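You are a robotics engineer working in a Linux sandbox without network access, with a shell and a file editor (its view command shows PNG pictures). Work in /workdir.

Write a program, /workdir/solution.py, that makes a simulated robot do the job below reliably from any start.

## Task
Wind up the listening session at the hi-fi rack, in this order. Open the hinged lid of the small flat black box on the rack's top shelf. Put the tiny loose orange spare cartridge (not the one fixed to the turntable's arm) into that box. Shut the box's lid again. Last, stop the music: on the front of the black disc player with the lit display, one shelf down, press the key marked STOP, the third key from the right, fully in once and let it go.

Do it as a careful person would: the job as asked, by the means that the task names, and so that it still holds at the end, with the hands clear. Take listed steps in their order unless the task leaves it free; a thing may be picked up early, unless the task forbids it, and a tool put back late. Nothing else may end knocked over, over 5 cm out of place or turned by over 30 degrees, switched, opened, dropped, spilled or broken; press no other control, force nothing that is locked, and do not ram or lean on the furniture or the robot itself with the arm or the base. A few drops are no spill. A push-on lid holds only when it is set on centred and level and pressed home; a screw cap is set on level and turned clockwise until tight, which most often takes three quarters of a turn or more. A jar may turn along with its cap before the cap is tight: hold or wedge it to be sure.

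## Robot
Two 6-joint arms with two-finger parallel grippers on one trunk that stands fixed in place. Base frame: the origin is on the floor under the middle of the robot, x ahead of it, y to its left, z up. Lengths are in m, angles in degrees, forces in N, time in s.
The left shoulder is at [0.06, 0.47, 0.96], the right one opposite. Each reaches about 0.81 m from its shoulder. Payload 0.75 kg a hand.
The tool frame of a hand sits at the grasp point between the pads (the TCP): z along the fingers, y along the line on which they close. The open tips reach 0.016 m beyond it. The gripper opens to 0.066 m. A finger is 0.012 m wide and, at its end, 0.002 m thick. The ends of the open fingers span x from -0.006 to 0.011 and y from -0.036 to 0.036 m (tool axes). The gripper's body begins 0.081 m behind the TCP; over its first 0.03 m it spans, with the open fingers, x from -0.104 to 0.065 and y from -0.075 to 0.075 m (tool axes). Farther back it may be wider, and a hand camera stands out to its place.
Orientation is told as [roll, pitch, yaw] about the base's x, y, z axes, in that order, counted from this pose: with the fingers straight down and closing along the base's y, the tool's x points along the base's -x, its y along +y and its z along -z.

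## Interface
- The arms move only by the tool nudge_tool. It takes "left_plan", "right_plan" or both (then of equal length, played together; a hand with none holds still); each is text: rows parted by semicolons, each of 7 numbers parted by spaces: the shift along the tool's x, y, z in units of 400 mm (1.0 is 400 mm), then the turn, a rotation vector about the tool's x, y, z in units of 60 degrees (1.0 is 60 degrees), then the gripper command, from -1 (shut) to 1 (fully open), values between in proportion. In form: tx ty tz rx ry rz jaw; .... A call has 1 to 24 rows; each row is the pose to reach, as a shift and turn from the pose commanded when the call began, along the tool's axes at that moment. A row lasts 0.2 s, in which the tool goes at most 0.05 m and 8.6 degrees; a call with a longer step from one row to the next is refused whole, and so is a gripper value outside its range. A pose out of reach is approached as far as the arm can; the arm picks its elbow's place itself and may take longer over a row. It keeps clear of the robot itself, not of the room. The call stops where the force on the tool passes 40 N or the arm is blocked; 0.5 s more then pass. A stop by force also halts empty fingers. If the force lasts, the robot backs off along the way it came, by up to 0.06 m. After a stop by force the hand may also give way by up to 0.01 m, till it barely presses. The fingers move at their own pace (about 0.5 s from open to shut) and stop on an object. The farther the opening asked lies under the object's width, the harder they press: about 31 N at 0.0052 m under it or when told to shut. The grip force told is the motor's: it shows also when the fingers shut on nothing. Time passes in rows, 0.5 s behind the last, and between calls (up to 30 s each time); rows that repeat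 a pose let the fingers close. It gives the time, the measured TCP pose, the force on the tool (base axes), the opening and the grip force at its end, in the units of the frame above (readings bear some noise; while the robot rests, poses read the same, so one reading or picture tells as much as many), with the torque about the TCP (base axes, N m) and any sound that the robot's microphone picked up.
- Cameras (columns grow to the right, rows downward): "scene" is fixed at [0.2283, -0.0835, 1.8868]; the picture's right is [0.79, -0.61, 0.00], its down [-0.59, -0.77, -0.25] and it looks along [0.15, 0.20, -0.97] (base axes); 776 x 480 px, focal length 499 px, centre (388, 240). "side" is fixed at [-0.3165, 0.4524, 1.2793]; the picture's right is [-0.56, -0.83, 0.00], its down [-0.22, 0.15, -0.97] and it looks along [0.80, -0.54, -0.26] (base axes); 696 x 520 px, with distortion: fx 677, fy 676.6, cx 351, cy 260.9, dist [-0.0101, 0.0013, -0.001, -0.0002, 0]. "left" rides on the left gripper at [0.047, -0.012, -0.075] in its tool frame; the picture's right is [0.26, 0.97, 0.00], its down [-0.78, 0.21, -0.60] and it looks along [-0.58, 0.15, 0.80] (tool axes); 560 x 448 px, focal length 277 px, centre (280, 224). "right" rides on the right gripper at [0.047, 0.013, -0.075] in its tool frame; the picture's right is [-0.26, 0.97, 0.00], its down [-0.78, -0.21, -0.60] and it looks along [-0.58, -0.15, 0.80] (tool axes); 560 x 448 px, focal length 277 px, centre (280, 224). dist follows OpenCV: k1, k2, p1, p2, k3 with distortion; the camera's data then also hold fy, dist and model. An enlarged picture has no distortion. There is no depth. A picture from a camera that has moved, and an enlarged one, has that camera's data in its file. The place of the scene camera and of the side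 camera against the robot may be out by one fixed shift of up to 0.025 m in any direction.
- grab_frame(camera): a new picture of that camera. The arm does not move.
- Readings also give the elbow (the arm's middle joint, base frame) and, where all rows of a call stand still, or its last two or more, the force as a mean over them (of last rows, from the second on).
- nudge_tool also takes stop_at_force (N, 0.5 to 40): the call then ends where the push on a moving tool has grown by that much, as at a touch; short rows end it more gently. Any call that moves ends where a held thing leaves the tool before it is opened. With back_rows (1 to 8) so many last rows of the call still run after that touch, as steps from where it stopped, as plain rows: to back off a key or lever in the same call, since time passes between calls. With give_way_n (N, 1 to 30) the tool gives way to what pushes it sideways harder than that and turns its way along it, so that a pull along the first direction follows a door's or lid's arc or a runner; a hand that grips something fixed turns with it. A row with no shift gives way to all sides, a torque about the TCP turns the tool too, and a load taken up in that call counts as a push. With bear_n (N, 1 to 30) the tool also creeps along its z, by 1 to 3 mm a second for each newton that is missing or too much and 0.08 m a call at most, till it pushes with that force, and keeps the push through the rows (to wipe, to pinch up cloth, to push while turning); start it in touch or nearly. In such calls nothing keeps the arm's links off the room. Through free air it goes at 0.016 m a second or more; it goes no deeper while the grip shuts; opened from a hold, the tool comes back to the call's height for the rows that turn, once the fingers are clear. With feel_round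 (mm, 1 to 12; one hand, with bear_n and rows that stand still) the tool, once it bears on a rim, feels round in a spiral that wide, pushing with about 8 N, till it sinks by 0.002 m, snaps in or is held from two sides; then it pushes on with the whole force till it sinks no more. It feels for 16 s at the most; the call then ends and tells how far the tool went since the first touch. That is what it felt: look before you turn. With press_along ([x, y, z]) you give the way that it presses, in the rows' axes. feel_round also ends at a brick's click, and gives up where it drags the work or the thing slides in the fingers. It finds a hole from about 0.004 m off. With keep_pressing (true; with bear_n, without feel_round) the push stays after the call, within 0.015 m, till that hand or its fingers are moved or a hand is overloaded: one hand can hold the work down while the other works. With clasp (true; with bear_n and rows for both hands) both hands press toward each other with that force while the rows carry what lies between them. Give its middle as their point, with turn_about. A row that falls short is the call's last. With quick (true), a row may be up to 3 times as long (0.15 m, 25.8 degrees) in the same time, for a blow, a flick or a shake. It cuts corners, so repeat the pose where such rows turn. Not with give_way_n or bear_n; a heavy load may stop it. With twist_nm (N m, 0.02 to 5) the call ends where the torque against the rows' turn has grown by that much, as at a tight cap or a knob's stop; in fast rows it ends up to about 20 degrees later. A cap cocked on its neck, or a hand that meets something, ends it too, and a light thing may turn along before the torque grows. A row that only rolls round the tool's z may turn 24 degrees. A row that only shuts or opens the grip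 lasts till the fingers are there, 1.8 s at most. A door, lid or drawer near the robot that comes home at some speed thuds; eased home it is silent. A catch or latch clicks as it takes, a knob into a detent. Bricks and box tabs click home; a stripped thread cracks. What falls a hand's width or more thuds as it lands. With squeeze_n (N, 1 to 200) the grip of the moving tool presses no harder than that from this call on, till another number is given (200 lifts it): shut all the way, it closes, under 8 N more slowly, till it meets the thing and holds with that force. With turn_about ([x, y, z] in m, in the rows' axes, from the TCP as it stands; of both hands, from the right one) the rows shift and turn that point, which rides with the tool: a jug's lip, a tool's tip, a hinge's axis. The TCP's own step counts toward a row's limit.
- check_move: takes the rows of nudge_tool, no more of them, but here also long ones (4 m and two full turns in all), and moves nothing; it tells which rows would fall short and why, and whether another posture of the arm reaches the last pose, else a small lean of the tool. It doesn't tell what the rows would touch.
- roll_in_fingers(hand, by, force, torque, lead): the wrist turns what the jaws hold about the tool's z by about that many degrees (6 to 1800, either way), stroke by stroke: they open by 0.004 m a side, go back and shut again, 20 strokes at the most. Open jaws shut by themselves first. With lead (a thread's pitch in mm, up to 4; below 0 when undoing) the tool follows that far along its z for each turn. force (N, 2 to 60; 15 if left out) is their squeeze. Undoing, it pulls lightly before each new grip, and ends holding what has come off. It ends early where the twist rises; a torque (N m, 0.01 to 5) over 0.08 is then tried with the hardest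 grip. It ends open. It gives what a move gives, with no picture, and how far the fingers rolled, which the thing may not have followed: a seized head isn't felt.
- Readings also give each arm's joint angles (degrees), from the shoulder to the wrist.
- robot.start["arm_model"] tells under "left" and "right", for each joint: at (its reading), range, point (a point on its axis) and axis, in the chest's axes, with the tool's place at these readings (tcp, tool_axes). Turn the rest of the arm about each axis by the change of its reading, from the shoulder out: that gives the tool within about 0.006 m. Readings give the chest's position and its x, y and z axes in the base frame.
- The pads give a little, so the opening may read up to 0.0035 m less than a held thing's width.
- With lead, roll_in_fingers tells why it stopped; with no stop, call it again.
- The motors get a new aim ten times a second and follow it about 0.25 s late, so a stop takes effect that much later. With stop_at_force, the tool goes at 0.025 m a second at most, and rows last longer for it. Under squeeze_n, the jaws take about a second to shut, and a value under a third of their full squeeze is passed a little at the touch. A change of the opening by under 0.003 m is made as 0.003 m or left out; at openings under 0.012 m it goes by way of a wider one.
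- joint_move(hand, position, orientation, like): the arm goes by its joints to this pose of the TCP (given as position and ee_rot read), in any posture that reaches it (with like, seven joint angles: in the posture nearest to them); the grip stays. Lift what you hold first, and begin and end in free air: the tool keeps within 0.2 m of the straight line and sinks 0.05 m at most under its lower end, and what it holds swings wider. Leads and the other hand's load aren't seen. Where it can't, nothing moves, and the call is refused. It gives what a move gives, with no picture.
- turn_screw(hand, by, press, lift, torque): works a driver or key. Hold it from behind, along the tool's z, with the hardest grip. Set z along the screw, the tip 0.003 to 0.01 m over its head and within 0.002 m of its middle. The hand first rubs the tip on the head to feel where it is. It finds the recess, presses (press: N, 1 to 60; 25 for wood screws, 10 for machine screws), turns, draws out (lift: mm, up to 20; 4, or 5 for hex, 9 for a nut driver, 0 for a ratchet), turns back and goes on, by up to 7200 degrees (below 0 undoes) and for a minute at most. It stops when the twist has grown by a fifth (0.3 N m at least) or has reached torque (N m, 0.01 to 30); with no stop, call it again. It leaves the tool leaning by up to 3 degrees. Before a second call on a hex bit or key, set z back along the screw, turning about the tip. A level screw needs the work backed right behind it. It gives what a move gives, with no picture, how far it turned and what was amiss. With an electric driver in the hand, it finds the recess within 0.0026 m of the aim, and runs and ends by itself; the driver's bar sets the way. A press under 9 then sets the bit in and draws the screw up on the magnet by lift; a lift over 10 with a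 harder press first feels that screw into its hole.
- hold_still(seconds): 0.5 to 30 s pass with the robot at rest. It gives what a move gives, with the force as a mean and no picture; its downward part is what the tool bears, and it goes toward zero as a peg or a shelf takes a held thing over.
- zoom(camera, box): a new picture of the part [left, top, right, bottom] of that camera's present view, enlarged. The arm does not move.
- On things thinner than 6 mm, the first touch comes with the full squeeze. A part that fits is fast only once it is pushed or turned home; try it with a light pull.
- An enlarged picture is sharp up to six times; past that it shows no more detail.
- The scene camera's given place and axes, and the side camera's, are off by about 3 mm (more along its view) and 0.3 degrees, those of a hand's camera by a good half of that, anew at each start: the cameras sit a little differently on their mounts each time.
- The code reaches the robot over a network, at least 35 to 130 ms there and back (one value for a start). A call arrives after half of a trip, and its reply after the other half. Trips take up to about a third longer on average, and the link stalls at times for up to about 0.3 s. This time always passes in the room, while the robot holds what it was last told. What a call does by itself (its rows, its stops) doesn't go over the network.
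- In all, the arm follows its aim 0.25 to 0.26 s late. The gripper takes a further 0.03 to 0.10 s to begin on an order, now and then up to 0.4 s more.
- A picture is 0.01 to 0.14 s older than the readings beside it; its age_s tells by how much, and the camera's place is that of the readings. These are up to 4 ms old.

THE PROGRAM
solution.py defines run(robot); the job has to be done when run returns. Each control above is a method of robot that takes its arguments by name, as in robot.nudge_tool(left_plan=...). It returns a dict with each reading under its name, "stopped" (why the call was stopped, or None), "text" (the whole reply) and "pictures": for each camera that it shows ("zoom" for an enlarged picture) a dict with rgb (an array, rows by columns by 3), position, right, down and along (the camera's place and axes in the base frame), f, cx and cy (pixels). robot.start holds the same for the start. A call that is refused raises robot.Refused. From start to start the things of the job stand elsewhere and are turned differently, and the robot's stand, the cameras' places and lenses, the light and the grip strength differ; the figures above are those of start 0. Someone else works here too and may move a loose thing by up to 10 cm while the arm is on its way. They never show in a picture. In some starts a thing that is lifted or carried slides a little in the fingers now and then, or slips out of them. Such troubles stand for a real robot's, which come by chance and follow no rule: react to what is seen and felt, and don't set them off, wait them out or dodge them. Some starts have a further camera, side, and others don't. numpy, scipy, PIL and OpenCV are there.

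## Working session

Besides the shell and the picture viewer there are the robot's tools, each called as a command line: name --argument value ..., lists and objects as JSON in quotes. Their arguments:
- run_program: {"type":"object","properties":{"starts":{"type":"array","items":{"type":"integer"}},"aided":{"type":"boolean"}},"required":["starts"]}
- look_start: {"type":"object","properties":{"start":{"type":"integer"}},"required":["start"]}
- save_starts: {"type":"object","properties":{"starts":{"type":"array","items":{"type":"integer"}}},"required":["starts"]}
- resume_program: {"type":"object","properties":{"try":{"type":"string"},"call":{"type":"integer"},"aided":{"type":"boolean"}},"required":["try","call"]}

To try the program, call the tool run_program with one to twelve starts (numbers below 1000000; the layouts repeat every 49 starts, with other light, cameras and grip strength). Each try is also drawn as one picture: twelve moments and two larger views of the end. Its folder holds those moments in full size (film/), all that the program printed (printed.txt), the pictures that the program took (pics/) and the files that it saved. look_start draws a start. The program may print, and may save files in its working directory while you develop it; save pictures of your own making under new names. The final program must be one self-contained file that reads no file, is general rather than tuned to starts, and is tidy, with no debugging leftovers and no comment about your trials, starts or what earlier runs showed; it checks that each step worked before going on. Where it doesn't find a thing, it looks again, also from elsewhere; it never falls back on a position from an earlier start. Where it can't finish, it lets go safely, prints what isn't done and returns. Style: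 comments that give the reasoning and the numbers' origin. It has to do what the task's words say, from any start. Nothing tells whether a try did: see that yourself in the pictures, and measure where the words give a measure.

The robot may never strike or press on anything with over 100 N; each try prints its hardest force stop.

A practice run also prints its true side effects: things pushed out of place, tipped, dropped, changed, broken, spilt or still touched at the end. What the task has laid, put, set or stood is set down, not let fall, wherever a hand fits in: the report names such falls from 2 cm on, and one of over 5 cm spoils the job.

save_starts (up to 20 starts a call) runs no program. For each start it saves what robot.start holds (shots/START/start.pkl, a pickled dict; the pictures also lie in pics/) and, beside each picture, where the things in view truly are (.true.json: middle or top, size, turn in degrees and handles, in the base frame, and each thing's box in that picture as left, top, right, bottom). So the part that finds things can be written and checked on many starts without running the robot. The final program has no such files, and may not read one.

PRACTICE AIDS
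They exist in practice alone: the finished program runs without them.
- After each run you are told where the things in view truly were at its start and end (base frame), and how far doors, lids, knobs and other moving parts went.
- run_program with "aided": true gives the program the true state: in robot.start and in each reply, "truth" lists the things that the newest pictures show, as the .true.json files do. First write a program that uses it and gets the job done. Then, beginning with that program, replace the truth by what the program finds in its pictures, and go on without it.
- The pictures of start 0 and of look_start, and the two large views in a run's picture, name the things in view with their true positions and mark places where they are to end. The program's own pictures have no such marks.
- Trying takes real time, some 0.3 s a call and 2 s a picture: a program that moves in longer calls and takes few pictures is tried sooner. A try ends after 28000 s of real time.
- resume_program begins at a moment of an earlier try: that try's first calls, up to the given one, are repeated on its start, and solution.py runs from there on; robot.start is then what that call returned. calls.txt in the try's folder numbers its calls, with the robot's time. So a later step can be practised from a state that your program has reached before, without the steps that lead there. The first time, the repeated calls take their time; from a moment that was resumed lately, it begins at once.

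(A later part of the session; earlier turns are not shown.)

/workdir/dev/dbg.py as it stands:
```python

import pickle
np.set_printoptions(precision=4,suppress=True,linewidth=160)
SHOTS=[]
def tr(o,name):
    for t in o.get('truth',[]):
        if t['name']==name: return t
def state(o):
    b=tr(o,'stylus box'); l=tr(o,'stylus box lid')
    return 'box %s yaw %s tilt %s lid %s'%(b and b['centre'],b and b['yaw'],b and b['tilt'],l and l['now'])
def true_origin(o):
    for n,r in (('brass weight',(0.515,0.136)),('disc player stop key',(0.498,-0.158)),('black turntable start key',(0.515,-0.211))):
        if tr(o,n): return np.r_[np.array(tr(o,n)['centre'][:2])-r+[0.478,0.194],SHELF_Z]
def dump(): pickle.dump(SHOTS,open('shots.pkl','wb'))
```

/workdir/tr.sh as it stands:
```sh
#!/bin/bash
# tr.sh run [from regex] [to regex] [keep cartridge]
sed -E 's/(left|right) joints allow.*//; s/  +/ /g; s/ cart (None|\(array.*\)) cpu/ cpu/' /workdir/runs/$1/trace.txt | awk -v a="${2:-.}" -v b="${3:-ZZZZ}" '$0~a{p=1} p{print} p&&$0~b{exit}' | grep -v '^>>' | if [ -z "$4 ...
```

```bash
cd /workdir; for s in 53 55 49 52; do ./tr.sh 060_start$s '<< seek_key' '<< press_key' | sed 's/| box.*lid -0.0//'; grep 'CAL right' runs/060_start$s/trace.txt; done; ./tr.sh 060_start73 'crack_lid' 'raise_lid' ; ./tr.sh 060_start73 '<< open_lid' '<< stow' 1
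```

```text
<< seek_key [ 0.018 -0.3522 -0.1849] box [ 8. 55. 0.] 0 lid 0 cpu 0.1
press_key:1399 r n10 t392 tip 6 -353 -196 h0 d25 g0 f -5 -4 -6  
press_key:1399 r n7 t394 tip 10 -352 -190 h0 d25 g0 f -4 -4 -6  
press_key:1404 r n7 t396 tip 19 -349 -193 h0 d26 g0 f -19 -6 -4  KEY 0.9 heard: click
press_key:1411 r n6 t398 tip 14 -353 -189 h0 d24 g0 f 6 4 0  
press_key:1414 r n4 t399 tip 0 -354 -189 h0 d25 g0 f 8 7 -15  
<< press_key True box [ 8. 55. 0.] 0 lid 0 cpu 0.1
CAL right 6 [-0.77 -0.08 -0.08  2.25 -0.17 -2.95] [ 2.5  3.5 -2. ] 0.2374458262810561
<< seek_key [ 0.018 -0.3519 -0.1831] box [-29. 61. 0.] 13 lid 0 cpu 0.1
press_key:1399 r n10 t356 tip 5 -352 -193 h0 d25 g0 f -6 -5 0  
press_key:1399 r n7 t358 tip 8 -354 -192 h0 d25 g0 f -5 -6 -1  
press_key:1399 r n7 t360 tip 9 -353 -188 h0 d24 g0 f -6 -5 -1  
press_key:1404 r n7 t361 tip 19 -346 -183 h0 d25 g0 f -17 -10 5  KEY 2.0 heard: click
press_key:1411 r n6 t363 tip 12 -352 -183 h0 d24 g0 f 9 9 -14  
press_key:1414 r n4 t365 tip 1 -354 -184 h0 d24 g0 f 9 11 -15  
<< press_key True box [-29. 61. 0.] 13 lid 0 cpu 0.1
CAL right 6 [ 0.69  0.09  0.09 -2.51 -0.54  1.23] [ 1.5 -3.  -3. ] 0.26994789541337166
<< seek_key [ 0.018 -0.3553 -0.1849] box [-4. 71. 0.] 0 lid 0 cpu 0.1
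press_key:1399 r n10 t358 tip 7 -353 -195 h0 d24 g0 f -4 -3 -6  
press_key:1399 r n7 t360 tip 9 -356 -191 h0 d25 g0 f -4 -2 -6  
press_key:1399 r n7 t362 tip 9 -354 -191 h0 d25 g0 f -3 -3 -6  
press_key:1399 r n7 t364 tip 8 -357 -190 h0 d25 g0 f -4 -2 -7  
press_key:1399 r n7 t366 tip 10 -354 -186 h0 d24 g0 f -4 -4 -4  
press_key:1399 r n7 t368 tip 8 -354 -189 h0 d25 g0 f -5 -4 -4  
press_key:1399 r n7 t370 tip 11 -355 -188 h0 d24 g0 f -4 -4 -2  
press_key:1404 r n7 t372 tip 20 -352 -189 h0 d26 g0 f -14 -3 -4  KEY 2.0 heard: click
press_key:1411 r n6 t374 tip 14 -359 -189 h0 d24 g0 f 4 3 0  
press_key:1414 r n4 t375 tip 0 -358 -190 h0 d25 g0 f 7 7 -15  
<< press_key True box [-4. 71. 0.] 0 lid 0 cpu 0.2
CAL right 6 [-0.07  0.05  0.05  2.01  1.06  4.31] [-8.   6.5 -5. ] 0.25039510318715064
<< seek_key [ 0.018 -0.3545 -0.1819] box [ 6. 49. 0.] -5 lid 0 cpu 0.1
press_key:1399 r n10 t341 tip 4 -355 -195 h0 d26 g0 f -4 -3 -5  
press_key:1399 r n7 t343 tip 9 -356 -189 h0 d25 g0 f -3 -3 -7  
press_key:1399 r n7 t345 tip 8 -353 -185 h0 d24 g0 f -3 -4 -6  
press_key:1399 r n7 t347 tip 9 -355 -185 h0 d25 g0 f -4 -4 -6  
press_key:1399 r n7 t349 tip 11 -352 -183 h0 d24 g0 f -4 -6 -2  
press_key:1399 r n7 t351 tip 8 -355 -188 h0 d25 g0 f -4 -6 -3  
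press_key:1404 r n7 t353 tip 21 -351 -184 h0 d25 g0 f -10 -4 -4  KEY 2.0 heard: click
press_key:1411 r n6 t355 tip 12 -355 -184 h0 d24 g0 f 4 7 -1  
press_key:1414 r n4 t356 tip -1 -354 -188 h0 d24 g0 f 8 9 -11  
<< press_key True box [ 6. 49. 0.] -5 lid 0 cpu 0.2
CAL right 6 [-0.42 -0.09 -0.09  1.56 -0.37 -1.  ] [-1.   1.5 -4. ] 0.22426587862097205
crack_lid:1074 l n27 t122 tip 47 164 16 h-89 d-3 g0 f 2 -1 4 | box 41 73 13 y-96 t0 lid -0.0 
crack_lid:1075 l n4 t123 tip 48 143 16 h-90 d-3 g0 f -11 2 6 | box 41 73 13 y-96 t0 lid -0.0 
crack_lid:1079 l n8 t126 tip 50 116 17 h-89 d-3 g0 f -13 13 5 | box 48 60 13 y-90 t1 lid -0.0 
crack_lid:1079 l n2 t127 tip 51 116 17 h-89 d-4 g0 f 5 13 -4 | box 49 60 13 y-90 t1 lid -0.0 
crack_lid:1079 l n2 t128 tip 51 116 17 h-88 d-4 g0 f 6 18 -6 | box 49 60 13 y-90 t1 lid -0.0 
crack_lid:1079 l n2 t129 tip 51 116 17 h-88 d-4 g0 f 6 21 -6 | box 49 60 14 y-90 t1 lid -0.0 
crack_lid:1079 l n2 t130 tip 51 116 17 h-87 d-4 g0 f 5 25 -6 | box 49 60 14 y-90 t1 lid -0.0 
crack_lid:1079 l n2 t131 tip 52 116 17 h-87 d-4 g0 f 3 30 -4 | box 50 60 14 y-90 t1 lid -0.0 
crack_lid:1088 l n4 t132 tip 54 116 25 h-86 d-4 g21 f 8 25 -5 | box 51 59 16 y-90 t4 lid 5.9 
crack_lid:1091 l n8 t135 tip 46 138 26 h-90 d-4 g23 f -8 0 0 | box 42 61 13 y-90 t0 lid 4.4 
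<< crack_lid 0.11585117614344098 box [48. 71. 0.] -96 lid 0 cpu 0.3
get_under:1100 l n4 t136 tip 47 131 17 h-90 d-2 g0 f -7 3 5 | box 42 61 13 y-90 t0 lid 4.4 
get_under:1101 l n6 t138 tip 52 116 16 h-89 d-2 g0 f -14 17 6 | box 47 60 14 y-90 t1 lid 2.6 
get_under:1102 l n4 t139 tip 53 116 19 h-88 d0 g16 f 14 7 -12 | box 48 60 17 y-90 t1 lid 2.6 
get_under:1103 l n8 t142 tip 53 119 20 h-89 d25 g15 f 2 11 -8 | box 48 60 14 y-90 t1 lid 3.3 
get_under:1106 l n8 t144 tip 46 142 25 h-90 d15 g11 f 1 -1 4 | box 45 62 13 y-88 t0 lid 5.8 
<< get_under_lid False box [48. 71. 0.] -96 lid 0 cpu 0.1
get_under:1100 l n6 t146 tip 48 131 18 h-89 d-2 g0 f -11 3 6 | box 45 62 13 y-88 t0 lid 5.8 
get_under:1101 l n7 t148 tip 53 116 18 h-89 d-1 g0 f -12 17 6 | box 48 60 14 y-90 t1 lid 2.6 
get_under:1102 l n4 t149 tip 53 116 18 h-88 d0 g16 f 11 8 -12 | box 49 60 17 y-90 t0 lid 2.5 
get_under:1103 l n8 t152 tip 52 119 20 h-89 d25 g16 f 0 12 -7 | box 48 60 14 y-90 t1 lid 3.3 
get_under:1106 l n8 t154 tip 45 143 25 h-90 d15 g11 f 2 -2 3 | box 45 61 13 y-89 t0 lid 5.6 
<< get_under_lid False box [48. 71. 0.] -96 lid 0 cpu 0.1
tour:964 l n52 t167 tip -53 81 160 h-19 d62 g65 f 2 0 3 | box 45 61 13 y-89 t0 lid 5.6 
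<< look_into_box box [56. 57. 0.] -95 lid 0 cpu 2.2
hover_ove:991 l n21 t173 tip 52 65 64 h-67 d64 g57 f -14 8 -2 | box 45 61 13 y-89 t0 lid 5.6 
<< hover_over_box box [53. 54. 0.] -91 lid 0 cpu 0.3
feel_lid:1041 l n5 t176 tip 56 49 46 h-68 d65 g57 f -12 11 -1 | box 45 61 13 y-89 t0 lid 5.6 
feel_lid:1043 l n3 t177 tip 57 48 39 h-67 d64 g57 f 5 -1 12 | box 45 61 13 y-89 t0 lid 2.1 
feel_lid:1043 l n2 t178 tip 57 47 39 h-67 d64 g57 f 7 -3 16 | box 46 61 13 y-89 t0 lid 1.9 
stroke:1032 l n5 t180 tip 51 61 37 h-67 d63 g57 f 13 -11 5 | box 40 74 13 y-90 t0 lid 2.3 
stroke:1035 l n3 t181 tip 51 62 58 h-67 d64 g57 f 0 0 -8 | box 40 75 13 y-89 t0 lid 2.6 
hover_ove:991 l n2 t182 tip 45 78 57 h-66 d65 g57 f 15 -11 0 | box 40 75 13 y-89 t0 lid 2.6 
<< hover_over_box box [46. 72. 0.] -90 lid 0 cpu 0.3
crack_lid:1074 l n34 t190 tip 46 166 16 h-90 d-3 g0 f 2 0 3 | box 40 75 13 y-89 t0 lid 2.6 
crack_lid:1075 l n4 t192 tip 47 145 17 h-89 d-3 g0 f -10 3 6 | box 40 75 13 y-89 t0 lid 2.6 
crack_lid:1079 l n8 t194 tip 48 116 17 h-89 d-4 g0 f -14 14 7 | box 41 60 13 y-90 t1 lid 2.6 
crack_lid:1079 l n2 t195 tip 49 116 17 h-88 d-4 g0 f 3 12 -3 | box 42 60 14 y-90 t1 lid 2.6 
crack_lid:1079 l n2 t196 tip 49 116 16 h-88 d-4 g0 f 8 16 -6 | box 42 60 14 y-90 t1 lid 2.5 
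crack_lid:1079 l n2 t197 tip 50 116 16 h-88 d-4 g0 f 7 20 -6 | box 42 60 14 y-90 t1 lid 2.5 
crack_lid:1079 l n2 t198 tip 50 116 16 h-87 d-4 g0 f 6 25 -5 | box 42 60 14 y-90 t1 lid 2.5 
crack_lid:1079 l n2 t200 tip 50 116 16 h-87 d-4 g0 f 5 29 -5 | box 43 60 14 y-90 t1 lid 2.5 
crack_lid:1088 l n4 t201 tip 52 117 26 h-86 d-4 g21 f 7 28 -6 | box 44 60 15 y-90 t2 lid 6.8 
crack_lid:1091 l n8 t203 tip 44 137 25 h-90 d-3 g23 f -6 0 0 | box 34 61 13 y-90 t0 lid 4.1 
<< crack_lid 0.11583029881185872 box [46. 72. 0.] -90 lid 0 cpu 0.3
get_under:1100 l n4 t205 tip 46 130 17 h-90 d-2 g0 f -10 3 6 | box 34 61 13 y-90 t0 lid 4.1 
get_under:1101 l n6 t206 tip 50 116 17 h-89 d-1 g0 f -12 18 6 | box 38 60 14 y-90 t1 lid 2.6 
get_under:1102 l n4 t208 tip 52 116 18 h-88 d0 g16 f 14 8 -12 | box 38 60 17 y-90 t1 lid 2.6 
get_under:1103 l n8 t210 tip 51 119 20 h-89 d25 g16 f 0 12 -8 | box 38 60 14 y-90 t2 lid 4.2 
get_under:1106 l n8 t212 tip 44 143 25 h-90 d15 g11 f -2 -1 4 | box 34 61 13 y-89 t0 lid 5.4 
<< get_under_lid False box [46. 72. 0.] -90 lid 0 cpu 0.1
get_under:1100 l n6 t214 tip 46 131 17 h-90 d-1 g0 f -10 2 6 | box 34 61 13 y-89 t0 lid 5.4 
get_under:1101 l n7 t217 tip 50 116 17 h-89 d-1 g0 f -16 18 7 | box 38 60 14 y-90 t1 lid 2.6 
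get_under:1102 l n4 t218 tip 52 116 19 h-88 d0 g17 f 11 7 -10 | box 39 59 15 y-90 t3 lid 3.1 
get_under:1103 l n8 t220 tip 50 115 22 h-89 d25 g16 f 0 9 -8 | box 37 60 15 y-90 t2 lid 7.3 
<< get_under_lid True box [46. 72. 0.] -90 lid 0 cpu 0.1
<< open_lid box [44. 68. -0.] -90 lid 89.0 cpu 9.9
plan_move:1262 r n2 t243 tip -176 -527 301 h-2 d77 g66 f 0 0 0 | box 41 67 13 y-90 t0 lid 90.0 | c -22 -349 7 y-2 t0 
plan_move:1262 l n16 t247 tip -171 432 294 h-7 d80 g66 f 8 -1 7 | box 41 67 13 y-90 t0 lid 90.0 | c -22 -349 7 y-2 t0 
<< plan_relay box [44. 68. -0.] -90 lid 89.0 cpu 2.2
<< plan_move box [44. 68. -0.] -90 lid 89.0 cpu 2.3
pick:1308 r n31 t257 tip -40 -356 42 h4 d45 g66 f 0 0 6 | box 41 67 13 y-90 t0 lid 90.0 | c -2 -294 7 y-2 t0 
<< pick False box [44. 68. -0.] -90 lid 89.0 cpu 0.3
seek_cart:1224 l n2 t258 tip -172 433 293 h-7 d80 g66 f 3 -1 2 | box 41 67 13 y-90 t0 lid 90.0 | c 9 -263 7 y-3 t0 
tour:964 r n7 t260 tip -101 -401 98 h0 d45 g66 f 11 8 0 | box 41 67 13 y-90 t0 lid 90.0 | c 9 -263 7 y-3 t0 
<< seek_cartridge box [44. 68. -0.] -90 lid 89.0 cpu 0.2
plan_move:1262 l n2 t261 tip -173 433 293 h-7 d80 g66 f 3 0 0 | box 41 67 13 y-90 t0 lid 90.0 | c 9 -263 7 y-3 t0 
<< plan_move box [44. 68. -0.] -90 lid 89.0 cpu 0.1
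pick:1308 r n13 t265 tip -33 -267 40 h-6 d36 g66 f -4 -12 1 | box 41 67 13 y-90 t0 lid 90.0 | c 9 -263 7 y-3 t0 
pick:1315 r n4 t266 tip -24 -266 20 h-6 d20 g50 f 1 2 6 | box 41 67 13 y-90 t0 lid 90.0 | c 9 -263 7 y-3 t0 
pick:1317 r n8 t269 tip 7 -265 7 h-5 d20 g50 f -9 -8 6 | box 41 67 13 y-90 t0 lid 90.0 | c 9 -263 7 y-3 t0 
pick:1318 r n3 t270 tip 8 -266 7 h-5 d20 g26 f -6 -7 4 | box 41 67 13 y-90 t0 lid 90.0 | c 10 -262 8 y-4 t0 
<< pick True box [44. 68. -0.] -90 lid 89.0 cpu 0.2
carry:1328 r n4 t272 tip -21 -271 7 h-6 d20 g26 f 8 10 -8 | box 41 67 13 y-90 t0 lid 90.0 | c -19 -267 8 y-4 t0 
carry:1331 r n2 t273 tip -21 -270 8 h-6 d19 g26 f 2 2 3 | box 41 67 13 y-90 t0 lid 90.0 | c -20 -267 9 y-4 t1 
let_go:1335 r n3 t274 tip -21 -270 8 h-5 d19 g40 f 1 0 5 | box 41 67 13 y-90 t0 lid 90.0 | c -20 -267 7 y-3 t0 
let_go:1337 r n6 t276 tip -46 -268 33 h-5 d19 g40 f 5 7 -8 | box 41 67 13 y-90 t0 lid 90.0 | c -20 -267 7 y-3 t0 
<< carry box [44. 68. -0.] -90 lid 89.0 cpu 0.0
plan_move:1262 r n66 t292 tip -174 -527 297 h-2 d78 g40 f 0 3 -9 | box 41 67 13 y-90 t0 lid 90.0 | c -20 -267 7 y-3 t0 
plan_move:1262 l n2 t293 tip -174 432 294 h-8 d80 g66 f 1 0 0 | box 41 67 13 y-90 t0 lid 90.0 | c -20 -267 7 y-3 t0 
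<< plan_relay box [44. 68. -0.] -90 lid 89.0 cpu 1.8
<< plan_move box [44. 68. -0.] -90 lid 89.0 cpu 2.4
pick:1308 r n28 t302 tip -40 -269 43 h-6 d45 g66 f 0 -1 7 | box 41 67 13 y-90 t0 lid 90.0 | c -20 -267 7 y-3 t0 
pick:1315 r n4 t303 tip -30 -271 25 h-6 d45 g50 f -1 2 6 | box 41 67 13 y-90 t0 lid 90.0 | c -20 -267 7 y-3 t0 
pick:1317 r n6 t305 tip -22 -273 7 h-6 d45 g50 f -1 0 5 | box 41 67 13 y-90 t0 lid 90.0 | c -20 -267 7 y-3 t0 
pick:1318 r n3 t307 tip -20 -273 7 h-6 d45 g27 f -2 0 4 | box 41 67 13 y-90 t0 lid 90.0 | c -20 -269 8 y-3 t0 
<< pick True box [44. 68. -0.] -90 lid 89.0 cpu 0.3
carry:1328 r n13 t310 tip -21 -141 19 h0 d44 g27 f -6 -14 1 | box 41 67 13 y-90 t0 lid 90.0 | c -21 -137 18 y3 t0 
carry:1331 r n3 t311 tip -20 -139 8 h0 d44 g27 f 0 1 8 | box 41 67 13 y-90 t0 lid 90.0 | c -20 -135 8 y4 t0 
let_go:1335 r n3 t313 tip -21 -139 6 h0 d44 g41 f 0 2 5 | box 41 67 13 y-90 t0 lid 90.0 | c -20 -135 7 y4 t0 
let_go:1337 r n6 t314 tip -37 -138 36 h0 d45 g41 f 1 0 -8 | box 41 67 13 y-90 t0 lid 90.0 | c -20 -135 7 y4 t0 
<< carry box [44. 68. -0.] -90 lid 89.0 cpu 0.1
plan_move:1262 r n27 t321 tip -171 -527 295 h-2 d78 g41 f -6 2 -12 | box 41 67 13 y-90 t0 lid 90.0 | c -20 -135 7 y4 t0 
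<< plan_move box [44. 68. -0.] -90 lid 89.0 cpu 0.4
pick:1308 l n47 t333 tip -42 -141 43 h0 d36 g66 f -6 27 0 | box 41 67 13 y-90 t0 lid 90.0 | c -20 -135 7 y4 t0 
pick:1315 l n4 t335 tip -29 -139 26 h0 d36 g50 f 0 -4 4 | box 41 67 13 y-90 t0 lid 90.0 | c -20 -135 7 y4 t0 
pick:1317 l n6 t336 tip -16 -138 9 h0 d35 g50 f -7 24 2 | box 41 67 13 y-90 t0 lid 90.0 | c -20 -135 7 y4 t0 
pick:1318 l n3 t338 tip -15 -138 9 h0 d35 g23 f -6 19 1 | box 41 67 13 y-90 t0 lid 90.0 | c -17 -137 8 y-4 t0 
<< pick True box [44. 68. -0.] -90 lid 89.0 cpu 0.9
carry:1328 l n32 t346 tip 51 81 44 h-19 d55 g23 f -10 10 -2 | box 41 67 13 y-90 t0 lid 90.0 | c 50 79 41 y-24 t19 
carry:1331 l n7 t348 tip 52 80 19 h-20 d54 g23 f 0 0 10 | box 42 67 13 y-90 t0 lid 90.0 | c 51 78 16 y-24 t18 
let_go:1335 l n3 t349 tip 51 81 12 h-20 d55 g37 f -1 0 5 | box 42 67 13 y-90 t0 lid 90.0 | c 51 78 13 y-24 t0 
let_go:1337 l n7 t351 tip 38 87 47 h-20 d55 g37 f 2 0 -9 | box 42 67 13 y-90 t0 lid 90.0 | c 51 78 13 y-24 t0 
<< carry box [44. 68. -0.] -90 lid 89.0 cpu 0.2
tour:964 l n19 t356 tip -55 81 159 h-19 d62 g66 f -7 11 -6 | box 42 67 13 y-90 t0 lid 90.0 | c 51 78 13 y-24 t0 
<< look_into_box box [45. 67. -0.] -90 lid 89.0 cpu 3.0
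<< stow_cartridge box [45. 67. -0.] -90 lid 89.0 cpu 10.3
```

```bash
cd /workdir; ls; wc -l src/*.py; ls runs | tail -15; cat mk.sh; cat sm.sh; cat tr.sh
```

```text
dev
fk.sh
lib_dev.py
mk.sh
pics
runs
shots
sm.sh
solution.py
src
src_ctx8
src_old
start0
tl.sh
tp.sh
tr.sh
  126 src/a_core.py
   69 src/b_room.py
  245 src/c_arm.py
   56 src/d_view.py
   89 src/e_survey.py
  165 src/f_box.py
   80 src/g_things.py
  758 src/h_job.py
 1588 total
057_start57
057_start67
057_start69
058_start69
059_start69
060_start49
060_start52
060_start53
060_start55
060_start56
060_start58
060_start68
060_start69
060_start70
060_start73
#!/bin/bash
cd /workdir; cat src/*.py dev/dbg.py dev/trace.py "$@" > solution.py
#!/bin/bash
# sm.sh NNN : one-line summaries of the steps of a batch
for d in /workdir/runs/$1_*; do echo "== $(basename $d) $(grep -o 'CAL left.*\]' $d/trace.txt | grep -o '\[[^[]*$') $(tail -1 $d/printed.txt | cut -c1-100)"
python3 - $d <<'PY'
import sys,re
L=open(sys.argv[1]+'/trace.txt').read().split('\n'); out=[]; last=''
for i,l in enumerate(L):
    m=re.search(r'box (-?\d+) (-?\d+) \d+ y(-?\d+) t(\d+) lid (-?[\d.]+)',l)
    if m: last=m
    if 'STOP stopped' in l or 'leant' in l: out.append('!'+l.split(':')[0][:8]+('(lean %s)'%re.search(r'up to (\d+)',l).group(1) if 'leant' in l and re.search(r'up to (\d+)',l) else ''))
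    if l.startswith('FAILED'): out.append('!!'+l)
    if l.startswith('<<'):
        w=l.split(); n=w[1]
        if n=='hover_over_box': out.append('h(%s,%s,%s)'%last.group(1,2,3) if last else 'h')
        elif n=='crack_lid': out.append('crack %d/%s'%(float(w[2])*1000,last.group(5)))
        elif n in('get_under_lid','pick','press_key'): out.append(n[:9]+('+' if w[2]=='True' else '-'))
        elif n in('raise_lid','lower_lid','press_lid'): out.append('%s(%s,%s,%d)'%(n[:5],last.group(1),last.group(2),float(last.group(5))))
        elif n in('seek_cartridge','plan_relay','seek_box','carry'): out.append(n)
print(*out)
PY
done
#!/bin/bash
# tr.sh run [from regex] [to regex] [keep cartridge]
sed -E 's/(left|right) joints allow.*//; s/  +/ /g; s/ cart (None|\(array.*\)) cpu/ cpu/' /workdir/runs/$1/trace.txt | awk -v a="${2:-.}" -v b="${3:-ZZZZ}" '$0~a{p=1} p{print} p&&$0~b{exit}' | grep -v '^>>' | if [ -z "$4" ]; then sed -E 's/ \| c [-0-9 ]*y[-0-9]* t[0-9]+//'; else cat; fi | sed -E 's/^([a-z_]{1,9})[a-z_]*:/\1:/' | cut -c1-200
```

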